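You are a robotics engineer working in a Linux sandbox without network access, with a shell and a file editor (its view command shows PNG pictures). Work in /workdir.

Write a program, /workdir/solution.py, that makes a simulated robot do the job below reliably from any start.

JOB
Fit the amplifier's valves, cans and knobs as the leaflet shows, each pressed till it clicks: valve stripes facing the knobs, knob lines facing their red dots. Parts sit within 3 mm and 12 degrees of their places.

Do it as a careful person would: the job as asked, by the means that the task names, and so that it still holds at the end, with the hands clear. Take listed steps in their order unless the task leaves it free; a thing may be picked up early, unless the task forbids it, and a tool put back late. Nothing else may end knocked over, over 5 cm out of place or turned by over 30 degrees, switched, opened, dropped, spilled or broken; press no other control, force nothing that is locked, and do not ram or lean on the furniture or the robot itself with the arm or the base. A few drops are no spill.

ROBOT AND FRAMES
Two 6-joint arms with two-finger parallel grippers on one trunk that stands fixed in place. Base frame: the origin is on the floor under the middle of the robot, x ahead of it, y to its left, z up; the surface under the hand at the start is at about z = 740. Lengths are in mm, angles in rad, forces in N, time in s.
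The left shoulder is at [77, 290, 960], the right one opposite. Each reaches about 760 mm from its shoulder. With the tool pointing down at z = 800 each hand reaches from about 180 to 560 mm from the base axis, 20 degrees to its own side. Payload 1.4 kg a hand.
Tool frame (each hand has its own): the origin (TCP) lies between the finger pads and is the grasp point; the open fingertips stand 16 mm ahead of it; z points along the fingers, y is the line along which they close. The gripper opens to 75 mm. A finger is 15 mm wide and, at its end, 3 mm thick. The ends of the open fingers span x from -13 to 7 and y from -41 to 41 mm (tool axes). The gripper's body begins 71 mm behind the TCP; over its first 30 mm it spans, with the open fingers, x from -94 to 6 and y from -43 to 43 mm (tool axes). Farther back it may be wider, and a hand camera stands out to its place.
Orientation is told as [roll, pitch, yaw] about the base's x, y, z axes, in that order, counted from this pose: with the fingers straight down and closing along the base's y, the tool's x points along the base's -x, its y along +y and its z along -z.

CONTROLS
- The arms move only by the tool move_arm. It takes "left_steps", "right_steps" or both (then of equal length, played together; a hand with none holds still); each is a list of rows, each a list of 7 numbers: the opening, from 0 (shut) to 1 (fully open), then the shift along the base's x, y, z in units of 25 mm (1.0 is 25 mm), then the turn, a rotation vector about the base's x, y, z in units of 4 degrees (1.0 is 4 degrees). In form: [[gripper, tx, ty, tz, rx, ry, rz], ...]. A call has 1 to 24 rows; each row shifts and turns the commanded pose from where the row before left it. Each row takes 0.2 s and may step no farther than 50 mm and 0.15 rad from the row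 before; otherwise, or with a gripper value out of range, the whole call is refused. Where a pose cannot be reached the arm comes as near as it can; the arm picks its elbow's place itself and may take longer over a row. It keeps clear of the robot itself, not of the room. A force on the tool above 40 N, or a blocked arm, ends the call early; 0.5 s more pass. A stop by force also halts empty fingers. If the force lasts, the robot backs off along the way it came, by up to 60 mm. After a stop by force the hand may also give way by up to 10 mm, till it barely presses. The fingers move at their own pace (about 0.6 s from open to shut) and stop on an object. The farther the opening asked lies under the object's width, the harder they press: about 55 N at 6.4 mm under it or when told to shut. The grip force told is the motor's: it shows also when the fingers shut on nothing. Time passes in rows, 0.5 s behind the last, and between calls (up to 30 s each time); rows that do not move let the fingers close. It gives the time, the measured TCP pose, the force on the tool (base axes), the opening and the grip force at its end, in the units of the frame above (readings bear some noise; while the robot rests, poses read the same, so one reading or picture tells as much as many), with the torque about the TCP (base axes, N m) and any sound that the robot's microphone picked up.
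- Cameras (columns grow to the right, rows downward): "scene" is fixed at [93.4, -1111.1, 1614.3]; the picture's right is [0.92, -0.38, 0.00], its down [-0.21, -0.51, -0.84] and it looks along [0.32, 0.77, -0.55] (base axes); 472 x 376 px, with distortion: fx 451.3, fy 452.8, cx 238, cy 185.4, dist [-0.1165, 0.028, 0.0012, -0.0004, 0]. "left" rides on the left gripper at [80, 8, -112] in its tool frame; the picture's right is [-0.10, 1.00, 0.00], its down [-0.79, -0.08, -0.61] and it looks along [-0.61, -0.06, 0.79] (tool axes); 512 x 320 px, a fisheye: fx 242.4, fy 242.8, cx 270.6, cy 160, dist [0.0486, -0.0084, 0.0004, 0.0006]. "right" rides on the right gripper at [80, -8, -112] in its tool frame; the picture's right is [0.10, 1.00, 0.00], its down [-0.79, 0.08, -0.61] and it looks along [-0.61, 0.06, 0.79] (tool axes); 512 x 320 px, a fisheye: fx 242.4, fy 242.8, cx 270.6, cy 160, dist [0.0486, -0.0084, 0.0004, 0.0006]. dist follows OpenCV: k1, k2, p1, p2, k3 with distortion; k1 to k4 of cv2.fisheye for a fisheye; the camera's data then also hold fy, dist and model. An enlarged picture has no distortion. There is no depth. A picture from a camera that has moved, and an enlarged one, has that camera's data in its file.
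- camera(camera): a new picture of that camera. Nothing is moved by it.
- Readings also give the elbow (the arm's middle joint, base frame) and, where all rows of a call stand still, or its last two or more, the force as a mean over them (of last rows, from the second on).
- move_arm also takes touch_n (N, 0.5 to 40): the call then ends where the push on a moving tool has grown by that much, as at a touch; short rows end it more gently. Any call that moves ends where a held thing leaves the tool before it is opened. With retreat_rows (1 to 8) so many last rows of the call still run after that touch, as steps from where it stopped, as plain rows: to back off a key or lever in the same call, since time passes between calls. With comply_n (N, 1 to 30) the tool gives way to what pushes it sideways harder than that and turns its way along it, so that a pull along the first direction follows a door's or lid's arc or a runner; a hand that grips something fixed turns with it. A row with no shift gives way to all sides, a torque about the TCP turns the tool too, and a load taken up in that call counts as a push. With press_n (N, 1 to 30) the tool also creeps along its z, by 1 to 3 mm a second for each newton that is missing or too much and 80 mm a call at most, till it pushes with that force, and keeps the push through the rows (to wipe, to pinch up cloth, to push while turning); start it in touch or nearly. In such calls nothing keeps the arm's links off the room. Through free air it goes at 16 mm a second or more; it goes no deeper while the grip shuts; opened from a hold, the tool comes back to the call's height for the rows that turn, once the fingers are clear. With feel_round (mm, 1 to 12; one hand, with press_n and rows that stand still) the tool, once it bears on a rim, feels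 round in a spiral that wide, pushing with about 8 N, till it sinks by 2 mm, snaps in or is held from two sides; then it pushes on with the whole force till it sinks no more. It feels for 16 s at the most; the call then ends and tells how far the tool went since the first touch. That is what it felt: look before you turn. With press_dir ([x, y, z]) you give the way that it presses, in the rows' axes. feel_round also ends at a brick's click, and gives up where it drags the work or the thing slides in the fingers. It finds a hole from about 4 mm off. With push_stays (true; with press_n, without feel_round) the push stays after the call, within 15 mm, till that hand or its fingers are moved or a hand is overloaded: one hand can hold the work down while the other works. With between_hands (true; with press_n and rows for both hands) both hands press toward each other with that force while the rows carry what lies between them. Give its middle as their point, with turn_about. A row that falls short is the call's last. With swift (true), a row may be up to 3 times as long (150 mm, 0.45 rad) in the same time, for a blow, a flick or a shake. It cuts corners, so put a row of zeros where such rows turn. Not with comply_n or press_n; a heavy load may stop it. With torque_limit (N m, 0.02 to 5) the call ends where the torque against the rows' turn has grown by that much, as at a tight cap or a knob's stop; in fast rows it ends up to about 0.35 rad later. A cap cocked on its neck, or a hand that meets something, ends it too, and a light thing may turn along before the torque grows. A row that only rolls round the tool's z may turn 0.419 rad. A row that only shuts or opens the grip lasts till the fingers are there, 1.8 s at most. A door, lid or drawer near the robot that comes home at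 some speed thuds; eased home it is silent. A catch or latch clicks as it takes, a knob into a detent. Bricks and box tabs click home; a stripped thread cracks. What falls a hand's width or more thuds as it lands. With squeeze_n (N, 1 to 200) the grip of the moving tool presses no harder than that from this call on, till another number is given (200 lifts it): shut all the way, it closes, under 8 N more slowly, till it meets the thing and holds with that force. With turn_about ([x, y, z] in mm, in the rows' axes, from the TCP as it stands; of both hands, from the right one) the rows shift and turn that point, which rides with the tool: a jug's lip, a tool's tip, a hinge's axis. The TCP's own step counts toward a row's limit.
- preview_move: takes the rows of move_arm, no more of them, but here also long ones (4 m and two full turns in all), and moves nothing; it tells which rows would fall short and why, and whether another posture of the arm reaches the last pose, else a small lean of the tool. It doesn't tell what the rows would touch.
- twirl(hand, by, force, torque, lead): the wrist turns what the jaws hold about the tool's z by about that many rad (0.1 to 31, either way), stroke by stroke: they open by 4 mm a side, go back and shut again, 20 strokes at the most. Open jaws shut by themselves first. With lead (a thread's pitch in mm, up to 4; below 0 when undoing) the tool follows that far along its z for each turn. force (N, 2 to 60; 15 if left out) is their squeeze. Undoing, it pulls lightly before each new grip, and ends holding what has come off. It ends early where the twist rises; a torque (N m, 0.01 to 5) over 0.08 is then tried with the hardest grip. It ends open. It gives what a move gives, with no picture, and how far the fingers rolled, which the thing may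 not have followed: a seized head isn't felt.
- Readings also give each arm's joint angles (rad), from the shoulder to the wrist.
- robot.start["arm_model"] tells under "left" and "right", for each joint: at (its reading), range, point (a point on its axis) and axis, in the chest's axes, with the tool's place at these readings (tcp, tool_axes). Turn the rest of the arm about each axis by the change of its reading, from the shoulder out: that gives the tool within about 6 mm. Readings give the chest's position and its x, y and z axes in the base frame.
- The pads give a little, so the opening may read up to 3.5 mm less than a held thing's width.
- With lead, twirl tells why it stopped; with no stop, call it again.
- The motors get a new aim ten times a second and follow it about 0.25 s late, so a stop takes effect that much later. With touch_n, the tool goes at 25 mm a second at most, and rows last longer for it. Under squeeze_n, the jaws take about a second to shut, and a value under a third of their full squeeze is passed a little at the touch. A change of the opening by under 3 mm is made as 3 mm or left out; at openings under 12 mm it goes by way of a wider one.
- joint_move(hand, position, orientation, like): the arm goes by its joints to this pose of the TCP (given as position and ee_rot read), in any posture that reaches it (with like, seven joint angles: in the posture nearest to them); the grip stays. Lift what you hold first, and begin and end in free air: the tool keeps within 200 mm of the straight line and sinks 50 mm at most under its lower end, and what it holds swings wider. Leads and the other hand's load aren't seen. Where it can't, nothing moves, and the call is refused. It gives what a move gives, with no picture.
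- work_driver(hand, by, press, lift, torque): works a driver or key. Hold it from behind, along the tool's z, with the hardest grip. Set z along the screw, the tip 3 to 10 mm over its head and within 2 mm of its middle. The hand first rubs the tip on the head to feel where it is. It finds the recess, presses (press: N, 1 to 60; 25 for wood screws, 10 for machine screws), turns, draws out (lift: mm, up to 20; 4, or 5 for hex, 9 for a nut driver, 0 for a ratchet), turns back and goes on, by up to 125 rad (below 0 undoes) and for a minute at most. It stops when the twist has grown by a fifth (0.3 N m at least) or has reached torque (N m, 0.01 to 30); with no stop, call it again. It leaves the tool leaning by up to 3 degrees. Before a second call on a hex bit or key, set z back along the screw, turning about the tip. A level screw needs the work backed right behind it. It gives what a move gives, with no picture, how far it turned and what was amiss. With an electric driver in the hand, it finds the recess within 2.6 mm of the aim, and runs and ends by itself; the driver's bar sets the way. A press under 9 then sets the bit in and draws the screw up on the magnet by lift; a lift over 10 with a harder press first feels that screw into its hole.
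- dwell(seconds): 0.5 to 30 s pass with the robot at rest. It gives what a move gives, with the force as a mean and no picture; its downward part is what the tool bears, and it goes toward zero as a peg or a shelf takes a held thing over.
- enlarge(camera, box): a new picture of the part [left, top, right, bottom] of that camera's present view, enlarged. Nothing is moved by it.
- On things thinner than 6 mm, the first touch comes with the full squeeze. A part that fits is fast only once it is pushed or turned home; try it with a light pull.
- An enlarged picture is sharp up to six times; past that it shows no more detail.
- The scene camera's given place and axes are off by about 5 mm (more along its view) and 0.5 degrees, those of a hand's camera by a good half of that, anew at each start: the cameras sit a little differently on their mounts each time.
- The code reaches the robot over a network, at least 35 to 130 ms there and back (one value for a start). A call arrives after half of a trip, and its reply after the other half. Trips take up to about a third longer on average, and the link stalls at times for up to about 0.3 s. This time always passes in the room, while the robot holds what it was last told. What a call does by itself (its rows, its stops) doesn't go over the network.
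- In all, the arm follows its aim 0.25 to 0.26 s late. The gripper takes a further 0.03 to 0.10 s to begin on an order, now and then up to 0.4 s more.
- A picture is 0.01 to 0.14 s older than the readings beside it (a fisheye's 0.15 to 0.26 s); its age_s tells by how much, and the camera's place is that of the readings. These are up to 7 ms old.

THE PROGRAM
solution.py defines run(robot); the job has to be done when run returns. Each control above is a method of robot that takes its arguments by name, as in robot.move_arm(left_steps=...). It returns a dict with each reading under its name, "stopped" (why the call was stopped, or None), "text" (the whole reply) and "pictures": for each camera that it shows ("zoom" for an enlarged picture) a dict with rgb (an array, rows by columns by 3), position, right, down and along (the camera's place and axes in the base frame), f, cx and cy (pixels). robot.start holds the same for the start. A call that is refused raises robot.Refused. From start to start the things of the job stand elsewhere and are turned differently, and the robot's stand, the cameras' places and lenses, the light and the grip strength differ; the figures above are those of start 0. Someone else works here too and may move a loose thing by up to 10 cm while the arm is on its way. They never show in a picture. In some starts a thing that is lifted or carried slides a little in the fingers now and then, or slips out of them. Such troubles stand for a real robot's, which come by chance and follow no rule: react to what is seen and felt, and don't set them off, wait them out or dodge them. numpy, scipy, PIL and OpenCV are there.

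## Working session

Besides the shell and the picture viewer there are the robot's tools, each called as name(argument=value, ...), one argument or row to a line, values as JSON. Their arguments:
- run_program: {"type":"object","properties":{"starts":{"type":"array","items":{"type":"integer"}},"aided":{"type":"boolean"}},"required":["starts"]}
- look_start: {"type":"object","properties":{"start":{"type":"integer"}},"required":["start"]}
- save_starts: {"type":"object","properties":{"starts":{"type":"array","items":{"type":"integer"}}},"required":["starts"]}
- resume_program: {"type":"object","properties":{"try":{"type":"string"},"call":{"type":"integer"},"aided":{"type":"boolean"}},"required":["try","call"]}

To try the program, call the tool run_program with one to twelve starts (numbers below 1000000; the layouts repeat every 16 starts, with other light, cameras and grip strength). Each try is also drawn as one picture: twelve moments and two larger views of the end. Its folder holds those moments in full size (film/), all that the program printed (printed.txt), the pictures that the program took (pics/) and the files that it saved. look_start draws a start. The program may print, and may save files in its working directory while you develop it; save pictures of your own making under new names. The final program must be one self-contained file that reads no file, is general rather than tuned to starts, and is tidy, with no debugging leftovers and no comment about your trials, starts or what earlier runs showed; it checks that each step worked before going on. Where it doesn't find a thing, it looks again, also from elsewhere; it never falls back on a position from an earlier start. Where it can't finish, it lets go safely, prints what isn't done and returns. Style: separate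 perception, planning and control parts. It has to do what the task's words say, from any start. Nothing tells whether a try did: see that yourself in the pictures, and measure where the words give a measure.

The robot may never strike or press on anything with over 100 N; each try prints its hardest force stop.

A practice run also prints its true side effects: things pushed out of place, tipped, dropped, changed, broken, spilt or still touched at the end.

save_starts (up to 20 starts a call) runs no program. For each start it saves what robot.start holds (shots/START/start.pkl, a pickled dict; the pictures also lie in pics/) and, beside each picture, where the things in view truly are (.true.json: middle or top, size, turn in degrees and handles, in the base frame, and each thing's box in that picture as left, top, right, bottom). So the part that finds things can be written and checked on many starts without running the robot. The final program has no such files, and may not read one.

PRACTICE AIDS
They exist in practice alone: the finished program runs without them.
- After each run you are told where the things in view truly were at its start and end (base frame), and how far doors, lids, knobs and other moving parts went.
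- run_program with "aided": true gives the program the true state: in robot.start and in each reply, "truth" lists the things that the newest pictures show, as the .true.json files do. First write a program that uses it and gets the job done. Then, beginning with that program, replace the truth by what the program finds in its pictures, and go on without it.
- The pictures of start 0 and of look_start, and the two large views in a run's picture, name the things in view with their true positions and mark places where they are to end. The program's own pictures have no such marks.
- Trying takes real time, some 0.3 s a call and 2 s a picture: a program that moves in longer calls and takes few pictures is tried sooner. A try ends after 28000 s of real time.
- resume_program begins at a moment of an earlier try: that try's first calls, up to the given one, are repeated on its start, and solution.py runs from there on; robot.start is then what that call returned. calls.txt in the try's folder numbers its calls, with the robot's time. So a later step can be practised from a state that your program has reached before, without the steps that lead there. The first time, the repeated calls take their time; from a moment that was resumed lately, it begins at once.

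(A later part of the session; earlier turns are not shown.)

```bash
cd /workdir && cat src/f_control.py src/d_scene.py dev/oracle.py dev/hook.py
```

```text
# ======================================================================================
# Control
# ======================================================================================

class Trouble(Exception):
    """A step did not work out."""


def camera_pose(picture):
    axes = np.array([picture["right"], picture["down"], picture["along"]]).T
    return pose(Rotation.from_matrix(axes).as_matrix(), picture["position"])


class Arms:
    """Drives the arms by their joints' readings, and takes calibrated pictures."""
    STICTION = np.array([0.13, 0.33, 0.12, 0.2, 0.22, 0.2]) * DEG
    FISHEYE = (np.array([[242.4, 0, 270.6], [0, 242.8, 160], [0, 0, 1]]), np.array([0.0486, -0.0084, 0.0004, 0.0006]))

    def __init__(self, robot, calibration):
        self.robot, self.calibration = robot, calibration
        self.reply = robot.start
        self.command = {hand: self.read_pose(hand) for hand in HANDS}
        self.opening = {hand: FULL_OPENING for hand in HANDS}
        self.droop = {hand: np.zeros(6) for hand in HANDS}
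        self.mount = {hand: inverse(self.read_pose(hand)) @ camera_pose(robot.start["pictures"][hand]) for hand in HANDS}
        self.sounds = []

    def read_pose(self, hand):
        R = Rotation.from_euler("xyz", self.reply[f"{hand}_ee_rot"]).as_matrix()
        return pose(R @ TOOL_DOWN, self.reply[f"{hand}_position"])

    def joints(self, hand):
        return backward(hand, self.read_pose(hand))[0]

    def aim(self, hand):
        return backward(hand, self.command[hand])[0]

    def tool(self, hand):
        q = self.joints(hand)
        return self.calibration.tool(hand, q, self.aim(hand) - q)

    def width(self, hand):
        return self.reply[f"{hand}_gripper_width"]

    def force(self, hand):
        return np.array(self.reply.get(f"{hand}_mean force", self.reply[f"{hand}_ft_force"]), float)

    def play(self, hand, postures, rest=0, **options):
        """Commands one posture per row, then `rest` still rows. Raises Trouble at a stop."""
        poses = list(forward(hand, np.reshape(postures, (-1, 6))))
        poses += [poses[-1] if poses else self.command[hand]] * rest
        for first in range(0, len(poses), 24):
            rows = []
            for T in poses[first:first + 24]:
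                before, self.command[hand] = self.command[hand], T
                rows.append([float(self.opening[hand] / FULL_OPENING), *((T[:3, 3] - before[:3, 3]) / 25).tolist(),
                             *(rotation_vector(T[:3, :3] @ before[:3, :3].T) / (4 * DEG)).tolist()])
            self.reply = self.robot.move_arm(**{f"{hand}_steps": rows}, **options)
            self.sounds += [line for line in self.reply["text"].splitlines() if line.startswith("heard")]
            if self.reply["stopped"] or "out of reach" in self.reply["text"]:
                why = self.reply["stopped"] or "a row fell short"
                self.relax(hand)
                raise Trouble(f"the {hand} arm: {why}")

    def relax(self, hand):
        """Makes the pose that the arm has come to its commanded pose."""
        self.wait()
        self.command[hand] = self.read_pose(hand)
        try:
            self.reply = self.robot.joint_move(
                hand=hand, position=self.reply[f"{hand}_position"], orientation=self.reply[f"{hand}_ee_rot"],
                like=self.reply[f"{hand}_joint angles"])
        except self.robot.Refused:
            pass

    def follow(self, hand, path, step=40.0, rest=0):
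        """Moves through postures at up to `step` mm a row, gently at both ends."""
        path = np.vstack([self.aim(hand), *path])
        fine = np.vstack([np.linspace(a, b, 12, endpoint=False) for a, b in zip(path, path[1:])] + [path[-1]])
        far, angle = distance(forward(hand, fine[:-1]), forward(hand, fine[1:]))
        along = np.concatenate([[0], np.cumsum(np.maximum(far / step, angle / min(0.13, step / 150)) + 1e-9)])
        count = int(np.ceil(along[-1])) + 2
        speed = np.minimum(np.minimum(np.arange(count) + 1, np.arange(count, 0, -1)) / 3, 1)
        marks = np.cumsum(speed) / speed.sum() * along[-1]
        self.play(hand, np.stack([np.interp(marks, along, column) for column in fine.T], 1), rest)

    def slide(self, hand, T, step=15.0, learn=0.0):
        """Moves the tool in a straight line, leading each joint by its friction and its droop.
        In free air, a share of the miss is learnt as droop."""
        q, margin = self.calibration.joints(hand, straight(self.tool(hand), T, 8))
        if margin.min() < 0:
            raise Trouble(f"the {hand} arm cannot reach along its way")
        heading = np.diff(np.vstack([self.joints(hand), q]), axis=0)
        self.follow(hand, q + self.droop[hand] + self.STICTION * np.clip(heading / (0.15 * DEG), -1, 1), step, 1)
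        droop = self.droop[hand] + learn * (q[-1] - self.calibration.joints(hand, self.tool(hand))[0])
        self.droop[hand] = np.clip(droop, -0.7 * DEG, 0.7 * DEG)

    def miss(self, hand, T, point=PAD):
        return apply(T, point) - apply(self.tool(hand), point)

    def reach(self, hand, T, step, tolerance, tries=4):
        """Slides the tool to a pose, and corrects it until the pads are within tolerance."""
        for _ in range(tries):
            self.slide(hand, T, step, 0.4)
            if np.linalg.norm(self.miss(hand, T)) < tolerance:
                break

    def push(self, hand, force):
        """One stroke in which the pads bear down with a force, by leading the soft joints."""
        q = self.joints(hand) + self.droop[hand]
        path = q + np.linspace(0, 1, 41)[:, None] * force * pressing_lead(hand, q)
        path = np.clip(path, JOINT_LOW + 0.02, JOINT_HIGH - 0.02)
        far, angle = distance(forward(hand, path[:-1]), forward(hand, path[1:]))
        count = int(np.clip(np.ceil(40 * max(far.max() / 44, angle.max() / 0.13)), 4, 10))
        ramp = path[np.rint(np.linspace(0, 40, count + 1)).astype(int)]
        try:
            self.play(hand, np.vstack([ramp[1:], ramp[-1], ramp[::-1], ramp[0]]))
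        except Trouble:
            pass    # a stop on force has ended the stroke, which is all it could do anyway

    def clicked(self):
        """Whether a click was heard since the last time of asking."""
        heard, self.sounds = any("snap" in sound or "click" in sound for sound in self.sounds), []
        return heard

    def set_opening(self, hand, opening):
        self.opening[hand] = min(opening, FULL_OPENING)
        self.play(hand, [], 2)

    def shut(self, hand):
        self.opening[hand] = 0.0
        self.play(hand, [], 4)

    def wait(self):
        self.reply = self.robot.dwell(seconds=0.5)

    def look(self, hand, target, radius):
        """An enlarged picture of the ball about the target."""
        x, y, z = apply(inverse(self.tool(hand) @ self.calibration.mount(hand)), target)
        z = max(z, 30)
        ends = np.array([[(x - radius, y), (x + radius, y), (x, y)]]) / z
        left, right, middle = cv2.fisheye.distortPoints(ends, *self.FISHEYE)[0]
        row = np.clip(middle[1], 5, 315)
        window = [np.clip(left[0], 0, 480), row - 4, np.clip(right[0], 32, 512), row + 4]
        picture = self.robot.enlarge(camera=hand, box=[int(round(v)) for v in window])["pictures"]["zoom"]
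        q = backward(hand, camera_pose(picture) @ inverse(self.mount[hand]))[0]
        view = View(picture, None)
        view.hand, view.q, view.lag, view.width = hand, q, self.aim(hand) - q, self.width(hand)
        view.camera = self.calibration.camera(view)
        return view


class Scene:
    """What is known of the things on the table, kept up to date from views."""
    TABLE = ((250, -620), (860, 620))
    ANY_LEAFLET = box(np.eye(4), (650, -450, 700), (950, 450, 1010))

    def __init__(self):
        self.calibration, self.segmenter = Calibration(), Segmenter()
        self.boards, self.leaflet = [], None
        self.loose = []
        self.fitted = []    # kind and place of each part that is home
        self.explored = False

    def home(self, kind, place):
        return seat(kind, place, self.calibration.amplifier)

    def open_places(self, kind):
        return [place for place in kind.places if (kind, place) not in self.fitted]

    def loose_parts(self, kind):
        return [part for part in self.loose if part.kind is kind]

    def fixtures(self):
        """The solids of all that is known and is no loose part."""
        solids = [board_solid(T) for T in self.boards]
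        solids += [leaflet_solid(self.leaflet)] if self.leaflet is not None else []
        solids += amplifier_solids(self.calibration.amplifier) if self.calibration.places else []
        return solids + [solid for kind, place in self.fitted for solid in part_solids(kind, self.home(kind, place))]

    def solids(self, without=None):
        return self.fixtures() + [solid for part in self.loose if part is not without
                                  for solid in part_solids(part.kind, part.pose)]

    def obstacles(self, without=None):
        """The known solids, and wherever the leaflet may stand until it is found."""
        return self.solids(without) + [self.ANY_LEAFLET] * (self.leaflet is None)

    def fix_on_plate(self, view, search=False):
        """Places a view by the plate's dots and learns from it; tells whether it shows them."""
        calibration, fix = self.calibration, None
        spread, trusted = calibration.spread(view.hand), len(calibration.sightings[view.hand]) >= 3
        if trusted:
            fix = track_plate(view, inverse(calibration.amplifier) @ view.camera, spread)
        if fix is None and search:
            fix = search_plate(view, spread)
            found = None if fix is None else view.camera @ inverse(fix.camera)
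            if fix and (not calibration.places or trusted and np.any(distance(found, calibration.amplifier) > np.array([8, 0.04]))):
                calibration.new_place(found)
        if fix is None:
            return False
        if len(fix.dots) >= 12:
            calibration.add(view.hand, view.q, view.lag, fix)
            calibration.solve()
        view.move_to(calibration.amplifier @ fix.camera)
        view.slack = 0.2 if len(fix.dots) >= 12 else 0.4
        return True

    def map(self, views):
        """Finds the boards, the leaflet and the loose parts in views of the whole table."""
        amplifier = amplifier_solids(self.calibration.amplifier)
        if not self.explored:
            self.boards = detect_boards(views, amplifier)
        if self.leaflet is None:
            self.leaflet = detect_leaflet(views, amplifier)
        self.revise(views, *self.TABLE)
        self.explored = True

    def revise(self, views, low, high):
        """Brings the loose parts between two corners of the table up to date."""
        confirmed, unseen = [], []
        for part in self.loose:
            solids = self.solids(part)
            if np.any(part.middle[:2] < low) or np.any(part.middle[:2] > high) \
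                    or agreement(part.kind, part.pose[None], views, solids)[1] < 1.2:
                unseen.append(part)
                continue
            T = refit(part.kind, part.pose, views, solids)[0]
            if agreement(part.kind, T[None], views, solids)[0] > 0.55 and not any(overlap(Part(part.kind, T), other) for other in confirmed):
                if T[:3, 2] @ part.pose[:3, 2] < 0.9 or np.linalg.norm(apply(T, part.kind.middle) - part.middle) > 6:
                    part.may_have_rolled(180)
                part.pose = T
                confirmed.append(part)
        taken = confirmed + [Part(kind, self.home(kind, place)) for kind, place in self.fitted]
        wanted = [kind for kind in KINDS if sum(part.kind is kind for part in taken) < len(kind.places)]
        found = detect_parts(wanted, views, low, high, self.fixtures(), taken)
        unseen = [part for part in unseen if not any(overlap(part, other) for other in confirmed + found)]
        self.loose = confirmed + found + unseen
        for part in confirmed + found:
            read_mark(part, views, self.solids(part))

    def revise_near(self, views, point, reach=110):
        for k, T in enumerate(self.boards):
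            if board_solid(T).distance(point) < reach:
                others = [solid for solid in self.solids() if solid.round or solid.half[2] > 10]
                self.boards[k] = fit_board(T, views, others, 1.5)
        self.revise(views, point[:2] - reach, point[:2] + reach)

    def least_seen(self, views, side):
        """The place on one side of the table that most needs another view, and how well it is seen."""
        cells = plane_grid(np.arange(330, 790, 30.0), side * np.arange(0, 540, 30.0), 765)
        solids = self.fixtures()
        seen = sum((in_sight(view, cells, solids) * np.minimum(view.scale(cells), 1)**2 for view in views), 0 * cells[..., 0])
        covered = np.min([solid.distance(cells) for solid in solids if solid.half[2] > 20], 0) < 25
        need = ndimage.gaussian_filter(np.exp(-seen) * ~covered, 2)
        k = np.unravel_index(np.argmax(need), need.shape)
        return cells[k], -np.log(need[k] + 1e-9)

AMPS=pickle.load(open('/workdir/dev/amps.pkl','rb'))
def true_frame():
    A=min(AMPS.values(),key=lambda A:np.linalg.norm(A[:3]-G.amp[:3])); return G.fitter.calibration.amplifier@inverse(A if np.linalg.norm(A-G.amp)<3 else G.amp)
def true_of(kind,T):
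    W=true_frame(); c=apply(T,(0,0,ZC[kind.name[:4]])); ts=[t for t in G.truth or [] if t['name']==kind.name]
    if not ts: return None
    t=min(ts,key=lambda t:np.linalg.norm(apply(W,np.array(t['centre'],float))-c)); return apply(W,np.array(t['centre'],float)),t['tilt']*DEG,t['yaw']*DEG+np.arctan2(W[1,0],W[0,0])
def oracle_fit(kind,T,tool,views,solids,play):
    tr=true_of(kind,T); zc=(0,0,ZC[kind.name[:4]])
    if tr is None or np.linalg.norm(tr[0]-apply(T,zc))>45: return T,0.,1.
    c,tilt,yaw=tr; T0=T; s=1. if any(v.on_plate for v in views) and len(views)>1 else 2.
    def prior(M,k=1):
        p=inverse(tool)@M; return np.r_[(apply(M,zc)-c)/s*k,(np.arccos(np.clip(M[2,2],-1,1))-tilt)/.015*k if tilt>.03 else 0,M[:2,2]/.015*k*(tilt<=.03),near_pose(kind,T0,3,.08)(M),apply(p,kind.middle)[1]/1.5,p[1,2]/.04]
    T=nudged(T,least_squares(lambda x:prior(nudged(T0,x)),np.zeros(6),x_scale=[1,1,1,.02,.02,.02]).x); T1=T
    T,share,_,per=fit_part(kind,T,views,solids,lambda M:prior(M,2),(1.4,1,.7,.5,.4,.4))
    P('oracle',[v.index for v in views],'dead->truth',difference(T0@pose(p=zc),T1@pose(p=zc))[:5]*D6[:5],'->edges',difference(T1@pose(p=zc),T@pose(p=zc))[:5]*D6[:5],f'{share:.2f}')
    for v in views: G.views[v.index]['oracle']=T
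    return T,.9,1.
fit_held=oracle_fit
_read_mark=read_mark
def read_mark(part,views,solids):
    _read_mark(part,views,solids); tr=true_of(part.kind,part.pose)
    if part.kind.facing and tr and tr[1]<.3 and np.linalg.norm(tr[0]-part.middle)<16:
        d=wrapped(tr[2]+part.kind.facing-np.arctan2(part.pose[1,0],part.pose[0,0]))
        if abs(d)>6*DEG and part.oriented(16): P('mark was off',round(d/DEG))
        part.pose=part.pose@pose(turn(2,d)); part.odds=np.eye(360)[0]; part.may_have_rolled(2)
_inspect=Fitter.inspect
def inspect(s):
    _inspect(s); hand=s.holder
    for _ in range(1):
        odds=np.roll(np.exp(-np.abs(np.arange(360)-180)/10.),s.rng.integers(360)); parts,cost=meeting_poses(s.rooms_alone()[hand],s.part.kind,s.grasp,s.rng)
        if not len(parts): break
        q=s.calibration.joints(hand,parts@s.grasp)[0]; q=q[np.argmin(cost+joint_travel(s.arms.joints(hand),q)/300+s.rng.uniform(0,1,len(q)))]
        s.make_way(hand,[s.calibration.tool(hand,q)]); s.go(hand,q); views=[s.look_at_held(hand)]
        for _ in range(2):
            if s.move_to_part(OTHER[hand],s.held(),views,mark=0,flattest=-20): views.append(s.look_at_held(OTHER[hand])); views[-1].slack=2.
        s.measure_held(views,4)
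Fitter.inspect=inspect

LAY=pickle.load(open('/workdir/dev/layouts.pkl','rb')); KN={k.name:k for k in KINDS}
_map=Scene.map
def smap(s,views):
    first=not s.explored; _map(s,views)
    if first:
        L=min(LAY.values(),key=lambda L:np.linalg.norm(L['amp']-G.amp)); W=true_frame()
        P('leaf err',None if s.leaflet is None else difference(W@L['leaf'],s.leaflet)[[0,1,5]]*[1,1,57],'boards',[min(np.linalg.norm((W@b)[:3,3]-x[:3,3]) for b in L['boards']).round(1) for x in s.boards]); s.leaflet=W@L['leaf']; s.boards=[W@b for b in L['boards']]
        for n,T in [p[:2] for p in L['parts']]:
            p=Part(KN[n],W@T)
            if not any(q.kind is p.kind and np.linalg.norm(q.middle-p.middle)<15 for q in s.loose):
                P('MISSED',n,p.middle); s.loose=[q for q in s.loose if not overlap(p,q)]
                if len(s.loose_parts(p.kind))<len(p.kind.places): s.loose.append(p)
Scene.map=smap
import pickle, time, traceback, os
cv2.setNumThreads(1)
np.set_printoptions(precision=1,suppress=True,linewidth=200)
ZC={'rect':35,'powe':36,'driv':23,'scre':34.5,'volu':9,'tone':9}
class G: f=None; views=[]; truth=None; amp=None; fitter=None; depth=0; calls=0; t0=0
def P(*a): print(f"{G.fitter.arms.reply['time'] if G.fitter else 0:6.0f} #{G.calls:<4d}"+' '*G.depth,*a,file=G.f,flush=True)
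def note(tr):
    if tr:
        G.truth=tr
        for t in tr:
            if t['name']=='valve amplifier': G.amp=pose(turn(2,t['yaw']*DEG),(*t['centre'][:2],795))
def terr(part,frame=None):
    if not G.truth or G.amp is None or not G.fitter.calibration.places: return ''
    W=G.fitter.calibration.amplifier@inverse(G.amp); c=apply(part.pose,(0,0,ZC[part.kind.name[:4]])); ts=[t for t in G.truth if t['name']==part.kind.name]
    if not ts: return 'unseen'
    t=min(ts,key=lambda t:np.linalg.norm(apply(W,np.array(t['centre'],float))-c)); tilt=np.degrees(np.arccos(np.clip(part.pose[2,2],-1,1))); s=f"err{c-apply(W,np.array(t['centre'],float))} tilt {tilt:.0f}/{t['tilt']:.0f}"
    if t['tilt']<12 and part.kind.facing: s+=f" roll {wrapped(np.arctan2(part.pose[1,0],part.pose[0,0])-np.arctan2(W[1,0],W[0,0])-part.kind.facing-t['yaw']*DEG)/DEG:.0f}"
    return s
class Bot:
    def __init__(s,r): s.r=r; s.start=r.start; s.Refused=r.Refused; note(r.start.get('truth'))
    def __getattr__(s,n):
        def call(**k):
            r=getattr(s.r,n)(**k); G.calls+=1
            if n=='enlarge': G.truth=None; note(r.get('truth'))
            else:
                ex=[l for l in r['text'].split('\n') if not l.startswith(('left_','right_','chest','time'))and 'joints allow' not in l and l.strip()]
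                if ex: P('>>',n,' | '.join(ex)[:300])
            return r
        return call
def spy(cls,name,before=None,after=None):
    old=getattr(cls,name)
    def new(s,*a,**k):
        if before: P(name,before(s,*a,**k))
        G.depth+=1
        try: r=old(s,*a,**k)
        except Trouble as e: G.depth-=1; P(name,'TROUBLE',e); raise
        G.depth-=1
        if after:
            x=after(s,r,*a,**k)
            if x is not None: P(name+':',x)
        return r
    setattr(cls,name,new)
def fspy(name,after):
    old=globals()[name]
    def new(*a,**k):
        r=old(*a,**k); x=after(r,*a,**k)
        if x is not None: P(name+':',x)
        return r
    globals()[name]=new
def saveview(s,v,hand,target,radius,search=False):
    o=OTHER[hand]; fr=traceback.extract_stack(); tag='/'.join(f.name for f in fr if f.name in ('find_amplifier','scan','examine','sight_in','inspect','hand_over','fit','align','check_home','review'))
    G.views.append(dict(jpg=cv2.imencode('.jpg',v.rgb[...,::-1],[cv2.IMWRITE_JPEG_QUALITY,95,cv2.IMWRITE_JPEG_SAMPLING_FACTOR,cv2.IMWRITE_JPEG_SAMPLING_FACTOR_444])[1],tag=tag,f=v.f,centre=v.centre,hand=hand,q=v.q,lag=v.lag,width=v.width,other=(s.arms.joints(o),s.arms.width(o)),truth=G.truth,
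      camera=v.camera,on_plate=v.on_plate,balls=v.balls,scale=v.scale(target),amp=s.calibration.amplifier if s.calibration.places else None,call=G.calls,held=s.holder and (s.holder,s.part.kind.name,s.grasp.copy(),s.arms.tool(s.holder),id(s.part),s.part.oriented()),fitted=[(k.name,p) for k,p in s.scene.fitted],loose=[(p.kind.name,p.pose.copy(),p.oriented()) for p in s.scene.loose],boards=list(s.scene.boards),leaflet=s.scene.leaflet)); v.index=len(G.views)-1
def dump(): pickle.dump(dict(views=G.views,cal=(G.fitter.calibration.terms,G.fitter.calibration.places),amp=G.amp),open('data.pkl','wb'))
D6=np.array([1,1,1,57.3,57.3,57.3])
spy(Rig,'look',None,saveview)
spy(Rig,'survey',lambda s:'',lambda s,r:f"views {len(G.views)} boards {[b[:2,3] for b in s.scene.boards]} leaf {None if s.scene.leaflet is None else (s.scene.leaflet[:2,3],round(np.arctan2(s.scene.leaflet[1,0],s.scene.leaflet[0,0])/DEG))} "+' '.join(f"{p.kind.name[:2]}{p.middle.round().astype(int)}" for p in s.scene.loose))
spy(Fitter,'examine',lambda s,p,h:f"{p.kind.name} {h} {p.middle}",lambda s,r,p,h:f"v{[v.index for v in r]} {p.middle} {terr(p)} oriented {p.oriented()} n={len(s.scene.loose)}")
fspy('plan_pick',lambda r,room,part,*a:None if r.hand is None or G.depth<2 else f"{r.hand} cost {r.cost:.1f} open {r.opening} way {len(r.way)} z {r.way[-1][:3,2]*10}")
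spy(Fitter,'sight_in',None,lambda s,r,h,p,v,way:f"v{len(G.views)-1} shift {r[0,:3,3]-way[0,:3,3]} {terr(p)}")
spy(Fitter,'grip',None,lambda s,r,h,*a:f"width {s.arms.width(h)} miss {s.arms.miss(h,s.shunned[-1])}")
fspy('fit_held',lambda r,kind,T,tool,views,sol,play:f"v{[(v.index,v.hand[0]+'P'*v.on_plate) for v in views]} play {play} d{difference(T@pose(p=kind.middle),r[0]@pose(p=kind.middle))[:5]*D6[:5]} score {r[1]:.2f} sight {r[2]:.2f} {terr(Part(kind,r[0]))}")
spy(Fitter,'inspect',None,lambda s,r:f"oriented {s.part.oriented(16)} {s.part.odds[np.arange(-16,17)].sum():.2f}")
fspy('plan_meeting',lambda r,*a:f"{r.cost:.1f}")
spy(Fitter,'hand_over',lambda s,m:s.holder,lambda s,r,m:f"width {s.arms.width(s.holder)}")
spy(Fitter,'fit',lambda s,place,home:f"{s.part.kind.name} {s.holder} z {(home@s.grasp)[:3,2]*10} cost {fit_costs(s.rooms_alone()[s.holder],s.part.kind,home,s.grasp[None])[0]:.1f}",lambda s,r,*a:dump())
_slide=Arms.slide
def slide(s,hand,T,*a):
    _slide(s,hand,T,*a); F=G.fitter; fr=traceback.extract_stack()[-2]
    if fr.name=='let_in':
        tip=apply(inverse(F.grasp),-F.part.kind.rim/2*UP); G.steps.append(f"({(T@inverse(F.grasp))[2,3]-795:.0f}: z{F.height():.1f} {-s.miss(hand,T,tip)[:2]})")
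Arms.slide=slide; G.steps=[]
def steps(): s=' '.join(G.steps); G.steps=[]; return s
spy(Fitter,'let_in',None,lambda s,r,home:f"{r} {steps()}")
spy(Arms,'push',None,lambda s,r,h,f:f"{f:.0f}N z {G.fitter.height():.1f}")
spy(Fitter,'pick_up',lambda *a:''); spy(Fitter,'put_down',lambda *a:''); spy(Fitter,'recover',lambda *a:''); spy(Fitter,'choose'); spy(Fitter,'bring_home')
_init=Fitter.__init__
def init(s,robot): _init(s,robot); G.fitter=s
Fitter.__init__=init
_run=run
def run(robot):
    G.f=open('out.txt','w'); G.t0=time.process_time()
    try: _run(Bot(robot))
    except Exception: P(traceback.format_exc()); print('CRASH',traceback.format_exc().splitlines()[-1])
    P('cpu',round(time.process_time()-G.t0),'views',len(G.views)); dump()
```

```bash
cd /workdir && cat src/e_planning.py
```

```text
# ======================================================================================
# Planning: room around the arms, paths, viewpoints and grasps
# ======================================================================================

FINGER = np.array([
    (6, 14, 2), (2, 14, 2), (-2, 14, 2), (5.7, 9, 2.3), (-6, 9, 2.3), (5.3, 3, 2.7), (-2, 3, 2.7), (-10, 2, 2.7),
    (5, -4, 3.2), (-5, -5, 3.3), (-15, -5, 3.3), (4, -12, 4.3), (-8, -13, 4.5), (-21, -13, 4.5),
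    (2, -22, 6.3), (-13, -23, 6.5), (-28, -23, 6.5), (0, -33, 9.5), (-19, -34, 9.5), (-37, -34, 9),
    (-3, -49, 13.5), (-26, -49, 13.5), (-48, -49, 12), (-68, -54, 10), (-86, -57, 9)], float)
PALM = np.array([(x, y, -77, 18) for x in (-2, -30, -56, -82) for y in (-30, 0, 30)]
                + [(-44, 0, z, 36) for z in (-105, -135, -165)] + [(-82, 0, -98, 20)]
                + [(x, 0, -122, 14) for x in (0, 22, 44, 64)], float)
TRAVEL_Z = 866.0
FIXED_SOLIDS = [box(np.eye(4), (-500, -1500, 0), (1500, 1500, TABLE_Z - 1.5)),
                box(np.eye(4), (-200, -400, 0), (150, 400, 1000)), box(np.eye(4), (-200, -110, 0), (90, 110, 1400))]
ANY_PARTS = box(np.eye(4), (250, -700, 0), (900, 700, 846))


def hand_balls(hand, opening):
    """Balls (x, y, z, radius) that cover a hand, in its tool frame."""
    x, z, r = FINGER.T
    fingers = [np.stack([x, side * (opening / 2 + r), z, r], 1) for side in (-1, 1)]
    sliders = [(x, side * (opening / 2 + 18), -69, 13) for x in (0, -28, -56, -84) for side in (-1, 1)]
    return np.vstack(fingers + [sliders, PALM, (87, 8 * SIDE[hand], -121, 26)])


def part_balls(kind, T):
    """Balls that roughly cover a part."""
    rows = [(*apply(T, (0, 0, z)), 1.15 * r) for r, low, high in kind.drums
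            for z in np.linspace(low + min(r, high - low) / 2, high - min(r, high - low) / 2, int((high - low) / r) + 1)]
    return np.array(rows)


def arm_balls(calibration, hand, q, carried):
    """Centres and radii of balls that cover an arm at q, with those `carried` in its tool frame."""
    tool, points, axes = arm_chain(hand, q + calibration.joint_error(hand, q))
    _, shoulder, elbow, wrist, neck, _ = np.moveaxis(points, -2, 0)
    crook = elbow + 55 * unit(np.cross(wrist - elbow, axes[..., 1, :]))
    motor = SIDE[hand] * axes[..., 4, :]
    links = [shoulder + (elbow - shoulder) * k for k in (0.6, 0.8, 1)]
    links += [crook + (wrist - crook) * k for k in (0, 0.2, 0.4, 0.6, 0.8, 1)]
    links += [0.85 * neck + 0.15 * wrist + motor * k for k in (0, 32, 60)]
    centres = np.concatenate([apply(tool, carried[:, :3]), np.stack(links, -2)], -2)
    return (apply(calibration.base(hand, calibration.terms[hand]), centres),
            np.concatenate([carried[:, 3], [55] * 4, [45] * 8]))


def ball_gap(a, a_radii, b, b_radii):
    """The least gap between two sets of balls."""
    square = np.sum(a**2, -1)[..., :, None] + np.sum(b**2, -1)[..., None, :] - 2 * a @ np.swapaxes(b, -1, -2)
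    return np.min(np.sqrt(np.maximum(square, 0)) - a_radii[:, None] - b_radii, (-2, -1))


class Room:
    """What one arm must keep clear of: solids, and the other arm as balls."""
    FAR = 40.0

    def __init__(self, calibration, hand, solids, other_arm=None):
        self.calibration, self.hand, self.solids, self.other_arm = calibration, hand, FIXED_SOLIDS + solids, other_arm

    def overhead(self):
        """The room above all places where a part may stand."""
        return Room(self.calibration, self.hand, [ANY_PARTS])

    def gaps(self, centres, radii):
        """The gap between each ball and the solids, up to FAR."""
        gaps = np.full(centres.shape[:-1], self.FAR)
        radii = np.broadcast_to(radii, gaps.shape)
        for solid in self.solids:
            reach = np.abs(solid.pose[:3, :3]) @ solid.half + self.FAR / 2
            near = np.abs(centres[..., 2] - solid.pose[2, 3]) < reach[2] + radii
            for k in (0, 1):
                near &= np.abs(centres[..., k] - solid.pose[k, 3]) < reach[k] + radii
            gaps[near] = np.minimum(gaps[near], solid.distance(centres[near]) - radii[near])
        return gaps

    def clearance(self, q, carried):
        """The arm's least gap to anything, for each row of joint angles."""
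        out = []
        for rows in np.array_split(q, len(q) // 200 + 1):
            centres, radii = arm_balls(self.calibration, self.hand, rows, carried)
            gap = self.gaps(centres, radii).min(-1, initial=self.FAR)
            if self.other_arm is not None:
                gap = np.minimum(gap, ball_gap(centres, radii, *self.other_arm))
            out.append(gap)
        return np.concatenate(out)

    def rate(self, tools, carried, wanted=None):
        """Joint margin and clearance at tool poses; the clearance is -FAR where they are out of reach."""
        q, margin = self.calibration.joints(self.hand, tools)
        within = margin > 0.03 if wanted is None else wanted & (margin > 0.03)
        gap = np.full(len(q), -self.FAR)
        gap[within] = self.clearance(q[within], carried)
        return margin, gap


def joint_travel(a, b):
    """About how far (mm) the hand moves between two postures."""
    return np.linalg.norm((b - a) * [480, 480, 400, 240, 190, 130], axis=-1)


def plan_path(rooms, start, goal, carried, rng):
    """Postures from start to goal with straight runs between them that are clear in each room, or None."""
    ends = [room.clearance(np.array([start, goal]), carried) for room in rooms]

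    def clear(a, b):
        q = np.linspace(a, b, int(joint_travel(a, b) / 10) + 2)
        gained = 0.12 * np.stack([joint_travel(start, q), joint_travel(goal, q)], 1)
        return all(np.all(room.clearance(q, carried) >= np.minimum((end + gained).min(1) - 1, 16))
                   for room, end in zip(rooms, ends))

    if clear(start, goal):
        return [start, goal]
    trees = [[[start]], [[goal]]]
    for attempt in range(500):
        grown, other = trees[attempt % 2], trees[1 - attempt % 2]
        aim = start + rng.uniform() * (goal - start) + rng.normal(size=6) * [0.25, 0.3, 0.3, 0.4, 0.4, 0.5]
        aim = np.clip(aim - [0, 0.3, 0, 0, 0, 0], JOINT_LOW + [0, 0.5, 0.5, 0.1, 0.3, 0.1], JOINT_HIGH - [0, 0, 0.4, 0.1, 0.3, 0.1])
        branch = min(grown, key=lambda path: joint_travel(path[-1], aim))
        aim = branch[-1] + (aim - branch[-1]) * min(1, rng.uniform(40, 250) / joint_travel(branch[-1], aim))
        if not clear(branch[-1], aim):
            continue
        grown.append(branch + [aim])
        meets = min(other, key=lambda path: joint_travel(path[-1], aim))
        if clear(aim, meets[-1]):
            path = branch + [aim] + meets[::-1]
            path = path[::-1] if attempt % 2 else path
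            short, i = [start], 0
            while i < len(path) - 1:
                i = next(j for j in range(len(path) - 1, i, -1) if j == i + 1 or clear(path[i], path[j]))
                short.append(path[i])
            return short
    return None


def lifted(room, q, carried):
    """A posture above q in which the hand would pass over loose parts; q itself if there is none."""
    tool = room.calibration.tool(room.hand, q)
    rise = TRAVEL_Z - np.min(apply(tool, carried[:, :3])[:, 2] - carried[:, 3])
    inward = unit((SHOULDERS[room.hand] - tool[:3, 3]) * [1, 1, 0])
    shifts = np.array([rise * (share * UP + back * inward) for share in (1, 0.6) for back in (0, 0.5, 1)])
    tools = pose(tool[:3, :3], tool[:3, 3] + shifts)
    margin, gap = room.rate(tools, carried)
    good = np.flatnonzero((margin > 0.05) & (gap > 16))
    return room.calibration.joints(room.hand, tools[good[0]])[0] if rise > 15 and len(good) else q


def plan_trip(room, start, goal, carried, rng):
    """Postures that lead to the goal, well above the table unless the way is short; or None."""
    stops = [start, goal]
    if joint_travel(start, goal) > 170:
        stops[1:1] = [lifted(room, q, carried) for q in stops]
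    legs = [plan_path([room, room.overhead()], a, b, carried, rng) for a, b in zip(stops, stops[1:]) if a is not b]
    if any(leg is None for leg in legs):
        legs = [plan_path([room], start, goal, carried, rng)]
    return legs[0] and [q for leg in legs for q in leg[1:]]


def plan_escape(room, tool, carried):
    """The best short straight way out of a tight place, as a tool pose; or None."""
    back = -tool[:3, 2]
    ways = np.vstack([unit(np.array([back, UP, back + UP])), all_axes(40)])
    tools = pose(tool[:3, :3], tool[:3, 3] + ways[:, None] * np.array([5, 10, 20, 30, 45])[:, None])
    margin, gap = (values.reshape(len(ways), -1) for values in room.rate(tools.reshape(-1, 4, 4), carried))
    worth = 2 * np.minimum(gap, 6).min(1) + np.minimum(gap, 12).mean(1) + 2 * ways @ (back + UP)
    worth[margin.min(1) <= 0.03] = -np.inf
    return tools[np.argmax(worth), -1] if np.isfinite(worth.max()) else None


def viewpoints(room, target, distances, carried, rng, flattest, count=8000):
    """Clear postures whose camera sees the target past the fingers, and the tool's pose in each."""
    azimuth = rng.uniform(-np.pi, np.pi, count)
    height = rng.uniform(np.sin(flattest * DEG), 1, count)
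    outward = np.stack([np.cos(azimuth) * np.sqrt(1 - height**2), np.sin(azimuth) * np.sqrt(1 - height**2), height], 1)
    sight = along_axis(-outward, target + outward * rng.uniform(*distances, (count, 1)))
    aside = turn(2, rng.uniform(-np.pi, np.pi, count)) @ turn(1, rng.uniform(-0.3, 0.3, count)) \
        @ turn(0, rng.uniform(-0.4, -0.2, count))
    tools = sight @ pose(aside) @ inverse(room.calibration.mount(room.hand))
    q, margin = room.calibration.joints(room.hand, tools)
    good = np.flatnonzero((margin > 0.08) & (np.abs(q[:, 4] - np.pi / 2) < 1.1))[:1200]
    good = good[room.overhead().clearance(q[good], carried) > 16][:500]
    good = good[room.clearance(q[good], carried) > 20][:250]
    return q[good], tools[good]


def plan_view(room, now, carried, target, distances, earlier, worth, rng, flattest=25):
    """The best posture for another view of a target, or None. worth(eyes) rates places for the camera."""
    q, tools = viewpoints(room, target, distances, carried, rng, flattest)
    if len(q) == 0:
        return None
    eyes = apply(tools, room.calibration.mount(room.hand)[:3, 3])
    cost = joint_travel(now, q) / 1500 + np.linalg.norm(eyes - target, axis=1) / 250 - worth(eyes)
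    for view in earlier:
        alike = (unit(eyes - target) @ unit(view.camera[:3, 3] - target))
        cost += 2 * np.exp((np.abs(alike) - 1) / 0.18)
        cost += 0.5 * np.exp(-np.sum((q - view.q)[:, 3:]**2, 1) / 0.8) * (view.hand == room.hand)
    return q[np.argmin(cost)]


def clear_share(eyes, points, solids, balls):
    """The share of the points that each eye sees."""
    return 1 - hidden(eyes[:, None], points, solids, balls).mean(1)


def sight_worth(part, eyes, solids, balls, mark=2.0):
    """How much each eye would show of a part's outline and of where its mark may be."""
    kind = part.kind
    outline = lathe([(kind.pieces[0][0, 0], z) for z in (2, min(kind.top - 1, 18), kind.top * 0.8)], 60)
    worth = 4 * clear_share(eyes, apply(part.pose, outline), solids, balls)
    if kind.facing is not None:
        odds = np.roll(part.odds, 7).reshape(24, 15).sum(1)
        angles = 15 * np.flatnonzero(odds > 0.01)
        points, normals = mark_patches(kind)
        points, normals = apply(part.pose, points[3, angles]), normals[angles] @ part.pose[:3, :3].T
        seen = face_on(eyes[:, None], points, normals) * ~hidden(eyes[:, None], points, solids, balls)
        worth += mark * seen @ odds[odds > 0.01]
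    return worth


ROLLS = 24
PITCHES = np.arange(-180, 180, 15) * DEG
HANDOVER_COST = 2.5
SWEEP_COST = 3.0
HARDEST_PRESS = 38.0
MEETING_ZONE = np.array([[270, -220, 820], [520, 220, 1060]])


def grasp_poses(roll, pitch, height, depth):
    """Tool poses in a part's frame, with the fingertips `depth` past a point of its axis."""
    roll, pitch, height, depth = np.broadcast_arrays(roll, pitch, height, depth)
    pad = PAD * [1, 1, 0] + (16 - depth[..., None]) * UP
    return pose(turn(2, roll) @ turn(1, pitch) @ TOOL_DOWN, height[..., None] * UP) @ pose(p=-pad)


def grip_depth(kind):
    return 10 if kind.top > 20 else 7


@functools.cache
def grasps_of(kind):
    """The usual grasps, by roll (first index) and by height and pitch (second index)."""
    pitch, height = np.meshgrid(PITCHES, kind.grips)
    return grasp_poses(np.arange(ROLLS)[:, None] * 2 * np.pi / ROLLS, pitch.ravel(), height.ravel(), grip_depth(kind))


def centred(grasp):
    """The grasp after the pads have brought the part's axis midway between them."""
    part = inverse(grasp)
    axis, point = part[:3, 2], part[:3, 3]
    point = point + axis * ((PAD - point) @ axis)
    R = rotation(np.cross(axis, unit(axis * [1, 0, 1])))
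    return inverse(pose(R, point * [1, 0, 1] - R @ point) @ part)


def gap_cost(gap):
    return np.where(gap > -1.5, 8 / np.maximum(gap, 2)**1.5 + 2 * np.maximum(2 - gap, 0), np.inf)


def margin_cost(margin):
    return np.where(margin > 0.03, 0.04 / np.maximum(margin, 0.03), np.inf)


def open_width(kind):
    return kind.width + 14


def backed_off(tools, by):
    return tools @ pose(p=-by * UP)


def stay_cost(room, kind, part, tools, opening, lift):
    """The cost of each tool pose for taking a part from its pose, or for leaving it there:
    the open hand moves along its fingers, and the shut hand straight up."""
    opened, shut = hand_balls(room.hand, opening), hand_balls(room.hand, kind.width)
    margin, gap = room.rate(tools, opened)
    for poses, carried in ((backed_off(tools, 20), opened), (backed_off(tools, 45), opened),
                           (shifted(tools, lift / 2 * UP), shut), (shifted(tools, lift * UP), shut)):
        more = room.rate(poses, carried, np.isfinite(gap_cost(gap)))
        margin, gap = np.minimum(margin, more[0]), np.minimum(gap, more[1])
    cost = gap_cost(gap) + margin_cost(margin)
    some = np.isfinite(cost)
    cost[some] += 0.5 * gap_cost(own_gap(kind, (inverse(part) @ tools)[some], opened))
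    return cost


def own_gap(kind, grasps, opened):
    """The open hand's least gap to the part itself, on its way in."""
    centres = apply(np.array([backed_off(grasps, by) for by in (0, 15, 30)]), opened[:, :3])
    gaps = [solid.distance(centres) - opened[:, 3] for solid in part_solids(kind, np.eye(4))]
    return np.min(gaps, (0, 1, 3), initial=99)


def pressing_lead(hand, q):
    """How far each soft joint's command must lead for each newton that the pads push down with."""
    tool, points, axes = arm_chain(hand, q)
    return np.sum(np.cross(apply(tool, PAD)[..., None, :] - points, -UP) * axes, -1) / 1000 / JOINT_STIFFNESS


def fit_costs(room, kind, home, grasps):
    """The cost of fitting a part with each grasp."""
    tools = (home @ grasps).reshape(-1, 4, 4)
    cost = stay_cost(room, kind, home, tools, open_width(kind) - 4, kind.hover + 8)
    q = room.calibration.joints(room.hand, tools)[0]
    lead = HARDEST_PRESS * pressing_lead(room.hand, q)
    beyond = np.maximum(np.maximum(JOINT_LOW - q - lead, q + lead - JOINT_HIGH).max(-1) + 0.05, 0)
    cost += 1.5 * np.abs(lead).max(-1) + 15 * beyond + 1.5 * (1 + tools[:, 2, 2])
    return cost.reshape(grasps.shape[:-2])


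def hands_gap(kind, hand, mine, others):
    """The gap between both open hands, for grasps of the one and of the other on the same part."""
    a, b = (np.float32(hand_balls(h, open_width(kind))) for h in (hand, OTHER[hand]))
    relative = np.float32(inverse(mine) @ others)
    return np.concatenate([ball_gap(a[:, :3], a[:, 3], apply(some, b[:, :3]), b[:, 3])
                           for some in np.array_split(relative, len(relative) // 200 + 1)])


def meeting_cost(gap):
    return np.where(gap > 3, HANDOVER_COST + 1.5 * gap_cost(gap - 2), np.inf)


@functools.cache
def grasp_costs(kind):
    """What counts against each usual height and pitch by itself."""
    return 0.5 * gap_cost(own_gap(kind, grasps_of(kind)[0], hand_balls("left", open_width(kind))))


@functools.cache
def handover_costs(kind):
    """The cost of a handover by the right hand's roll from the left's, the left's grasp and the right's."""
    grasps = grasps_of(kind)
    parts = along_axis(all_axes(80), MEETING_ZONE.mean(0)) @ pose(p=-kind.middle)
    left, right = (np.float32(backward(hand, parts[:, None, None] @ grasps)[1] > 0.15) for hand in HANDS)
    ways = np.array([np.tensordot(left, np.roll(right, -roll, 1), ((0, 1), (0, 1))) for roll in range(ROLLS)])
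    own = grasp_costs(kind)
    apart = np.einsum("ai,rbi->rab", grasps[0, :, :3, 2], grasps[:, :, :3, 2]) < 0.5
    roll, a, b = np.nonzero((ways >= 3) & apart & (own[:, None] + own < 2))
    costs = np.full(ways.shape, np.inf)
    costs[roll, a, b] = meeting_cost(hands_gap(kind, "left", grasps[0, a], grasps[roll, b])) + 6 / ways[roll, a, b]
    return costs


def grasp_values(rooms, kind, home):
    """For each hand, the cost from each usual grasp until the part is home, by way of any handovers."""
    values = {hand: fit_costs(rooms[hand], kind, home, grasps_of(kind)) for hand in HANDS}
    if kind.facing is None:
        values = {hand: np.tile(value.min(0), (ROLLS, 1)) for hand, value in values.items()}
    costs, own = handover_costs(kind), grasp_costs(kind)
    for _ in range(3):
        for roll in range(ROLLS):
            values["left"] = np.minimum(values["left"], np.min(
                costs[roll] + np.roll(values["right"] + own, -roll, 0)[:, None], 2))
            values["right"] = np.minimum(values["right"], np.min(
                costs[roll].T + np.roll(values["left"] + own, roll, 0)[:, None], 2))
    return values


def expected_values(part, values):
    """The values of grasps by their roll from a part's x, given the odds of where its mark is."""
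    odds = np.roll(part.odds, 180 // ROLLS).reshape(ROLLS, -1).sum(1)
    expected = sum(chance * np.roll(np.minimum(values, 20), roll, 0) for roll, chance in enumerate(odds))
    on_base = np.repeat(np.array(part.kind.grips) < 20, len(PITCHES))
    return expected + 1.0 * on_base * (part.kind.is_valve and not part.oriented(20))


@dataclass
class Pick:
    cost: float
    hand: str = None
    way: np.ndarray = None      # tool poses from the approach to the grasp
    opening: float = 0.0
    grasp: np.ndarray = None    # the grasp once the fingers have lined the part up


def pick_options(room, part, values, shunned):
    """Tool poses that would grip a part, the grasps that they give and their costs, the cheapest first.
    A lying part may be met askew, as it swivels between the closing fingers."""
    kind, lying = part.kind, part.lying
    up = np.arctan2(part.pose[2, 1], part.pose[2, 0]) if lying else 0.0
    options = np.meshgrid(up + np.arange(0, 360, 7.5) * DEG, np.arange(len(PITCHES)), np.arange(len(kind.grips)),
                          (0, 3, 6) if lying else (0,), np.array((0, -15, 15, -30, 30) if lying else (0,)) * DEG)
    roll, pitch, grip, shallow, askew = (option.ravel() for option in options)
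    height = np.array(kind.grips)[grip]
    grasps = grasp_poses(roll, PITCHES[pitch], height, np.maximum(grip_depth(kind) - shallow, 3))
    pivot = apply(part.pose, height[:, None] * UP)
    tools = pose(turn(2, askew), pivot) @ shifted(part.pose @ grasps, -pivot)
    cost = expected_values(part, values)[np.rint(roll * ROLLS / (2 * np.pi)).astype(int) % ROLLS, grip * len(PITCHES) + pitch]
    cost += 0.02 * shallow**2 + 9 * askew**2 + 1.5 * np.abs(tools[:, 2, 1])
    for tool in shunned:
        cost += 3 * np.exp(-np.sum((tools - tool)[:, :3, :3]**2, (1, 2)))
    order = np.flatnonzero((tools[:, 2, 2] < -0.15) & (room.calibration.joints(room.hand, tools)[1] > 0.03))
    order = order[np.argsort(cost[order])]
    return tools[order], grasps[order], cost[order]


def sweep_ways(room, part, tools, opening, side):
    """Ways for the open hand to come down round a lying part and to draw it aside with one finger,
    away from what it lies against; and their costs."""
    kind, opened = part.kind, hand_balls(room.hand, opening)
    aside = side * unit(tools[:, :3, 1] * [1, 1, 0])
    slack = (opening - kind.width) / 2
    entry = shifted(tools, (slack - 5) * aside + 0.55 * kind.width / 2 * UP + 5 * UP)
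    ends = shifted(tools, (slack + 11) * aside)
    ways = np.stack([backed_off(entry, 45), entry, shifted(entry, 16 * aside), ends], 1)
    core = apply(part.pose, np.linspace(0.1, 0.9, 5)[:, None] * kind.top * UP) + (slack + 11) * aside[:, None]
    free = room.gaps(core + 8 * UP, kind.width / 2).min(1) > 2
    cost = np.where(free, SWEEP_COST, np.inf)
    for poses in (ways[:, 1], ways[:, 3], ways[:, 2], ways[:, 0], shifted(ends, 30 * UP)):
        margin, gap = room.rate(poses, opened, np.isfinite(cost))
        cost += 0.4 * (gap_cost(gap) + margin_cost(margin))
    some = np.isfinite(cost)
    cost[some] += 0.5 * gap_cost(own_gap(kind, inverse(part.pose) @ entry[some], opened))
    return ways, cost


def plan_pick(room, part, values, shunned):
    """The best way for a hand to pick a part up, unlike the `shunned` tool poses."""
    kind, best = part.kind, Pick(np.inf)
    tools, grasps, costs = pick_options(room, part, values, shunned)
    for some in np.array_split(np.arange(len(costs)), len(costs) // 300 + 1):
        if len(some) == 0 or costs[some[0]] + 0.4 > best.cost:
            break
        ways = np.stack([backed_off(tools[some], 45), tools[some]], 1)
        choices = [(opening, ways, stay_cost(room, kind, part.pose, tools[some], opening, 30))
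                   for opening in kind.width + np.array((8, 14, 24) if part.lying else (8, 14))]
        if part.lying and costs[some[0]] + SWEEP_COST < min(best.cost, *((costs[some] + cost).min() for _, _, cost in choices)):
            choices += [(kind.width + 16, *sweep_ways(room, part, tools[some], kind.width + 16, side)) for side in (-1, 1)]
        for opening, ways, cost in choices:
            k = np.argmin(costs[some] + cost)
            if costs[some[k]] + cost[k] < best.cost:
                best = Pick(costs[some[k]] + cost[k], room.hand, ways[k], opening, grasps[some[k]])
    return best


def plan_rest(room, kind, grasp, rng, count=3000):
    """The tool pose that sets a held part down on a free piece of the table, or None."""
    tilts = {True: (90,), False: (0, 90, 180)}[kind.is_valve]
    R = turn(2, rng.uniform(0, 7, count)) @ turn(1, rng.choice(tilts, count) * DEG) @ turn(2, rng.uniform(0, 7, count))
    height = np.where(np.abs(R[:, 2, 2]) > 0.5, kind.top, kind.width) / 2 + TABLE_Z + 1
    middles = np.stack([rng.uniform(340, 600, count), SIDE[room.hand] * rng.uniform(100, 500, count), height], 1)
    parts = pose(R, middles) @ pose(p=-kind.middle)
    space = np.min([solid.distance(middles) for solid in room.solids[1:]], 0) - kind.top / 2
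    cost = np.where(space > 30, 30 / np.maximum(space, 1) + 1 - R[:, 2, 2], np.inf)
    some = np.isfinite(cost)
    cost[some] += stay_cost(room, kind, parts[some], parts[some] @ grasp, open_width(kind), 30)
    return parts[np.argmin(cost)] @ grasp if np.isfinite(cost.min()) else None


def meeting_poses(room, kind, grasp, rng):
    """Poses between the arms at which a hand can hold a part and let go of it, and what counts against each."""
    parts = pose(Rotation.random(4000, rng).as_matrix(), rng.uniform(*MEETING_ZONE, (4000, 3))) @ pose(p=-kind.middle)
    carried = np.vstack([hand_balls(room.hand, open_width(kind)), part_balls(kind, inverse(grasp))])
    margin, gap = room.rate(parts @ grasp, carried)
    margin = np.minimum(margin, room.calibration.joints(room.hand, backed_off(parts @ grasp, 60))[1])
    keep = np.flatnonzero((margin > 0.1) & (gap > 15))[:400]
    return parts[keep], margin_cost(margin[keep]) + (apply(parts[keep], kind.middle)[:, 2] - TABLE_Z) / 300


def plan_showing(room, now, part, grasp, rng):
    """A posture that turns a held part's unseen sides toward the other arm's camera, or None."""
    kind, directions = part.kind, all_axes(120)
    hand = hand_balls(room.hand, kind.width)
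    worth = sight_worth(Part(kind, np.eye(4), part.odds), kind.middle + 220 * directions, [],
                        (apply(grasp, hand[:, :3]), hand[:, 3]), 8)
    parts, cost = meeting_poses(room, kind, grasp, rng)
    if len(parts) == 0:
        return None
    middles = apply(parts, kind.middle)
    toward = unit(unit(SHOULDERS[OTHER[room.hand]] + (80, 0, 0) - middles) + 0.8 * UP)
    near = np.exp((np.einsum("pi,pij,dj->pd", toward, parts[:, :3, :3], directions) - 1) / 0.08)
    q = room.calibration.joints(room.hand, parts @ grasp)[0]
    cost += joint_travel(now, q) / 800 - near @ worth / near.sum(1) + np.abs(middles[:, 1] - 60 * SIDE[room.hand]) / 200
    return q[np.argmin(cost)]


@dataclass
class Meeting:
    cost: float
    giver: np.ndarray = None    # the giver's posture
    grasp: np.ndarray = None    # the taker's grasp


def plan_meeting(rooms, kind, giver, grasp, values, rng):
    """Where the giver should hold a part, and how the other hand should take it."""
    taker, calibration = OTHER[giver], rooms[giver].calibration
    grasps = grasps_of(kind).reshape(-1, 4, 4)
    cost = (values + grasp_costs(kind)).ravel()
    some = np.flatnonzero(np.isfinite(cost) & (grasps[:, :3, 2] @ grasp[:3, 2] < 0.6))
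    cost = cost[some] + meeting_cost(hands_gap(kind, giver, grasp, grasps[some]))
    keep = np.argsort(cost)[:250]
    grasps, cost = grasps[some[keep]], cost[keep]

    parts, holding = meeting_poses(rooms[giver], kind, grasp, rng)
    tools = parts[:, None] @ grasps
    cost = cost + holding[:, None] \
        + margin_cost(np.minimum(*(calibration.joints(taker, backed_off(tools, by))[1] for by in (0, 60))) - 0.05)
    for k, j in zip(*np.unravel_index(np.argsort(cost, None)[:300], cost.shape)):
        if not np.isfinite(cost[k, j]):
            break
        ways = {hand: calibration.joints(hand, np.array([tool, backed_off(tool, 60)]))[0]
                for hand, tool in ((giver, parts[k] @ grasp), (taker, tools[k, j]))}
        hands = {hand: hand_balls(hand, open_width(kind)) for hand in HANDS}
        (a, a_radii), (b, b_radii) = (arm_balls(calibration, hand, ways[hand], hands[hand]) for hand in HANDS)
        links = len(hands[giver])
        apart = min(ball_gap(a[0, links:], a_radii[links:], b[0], b_radii), ball_gap(a[0], a_radii, b[0, links:], b_radii[links:]))
        if apart > 15 and all(rooms[hand].clearance(ways[hand], hands[hand]).min() > 12 for hand in HANDS):
            return Meeting(cost[k, j], ways[giver][0], grasps[j])
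    return Meeting(np.inf)
```

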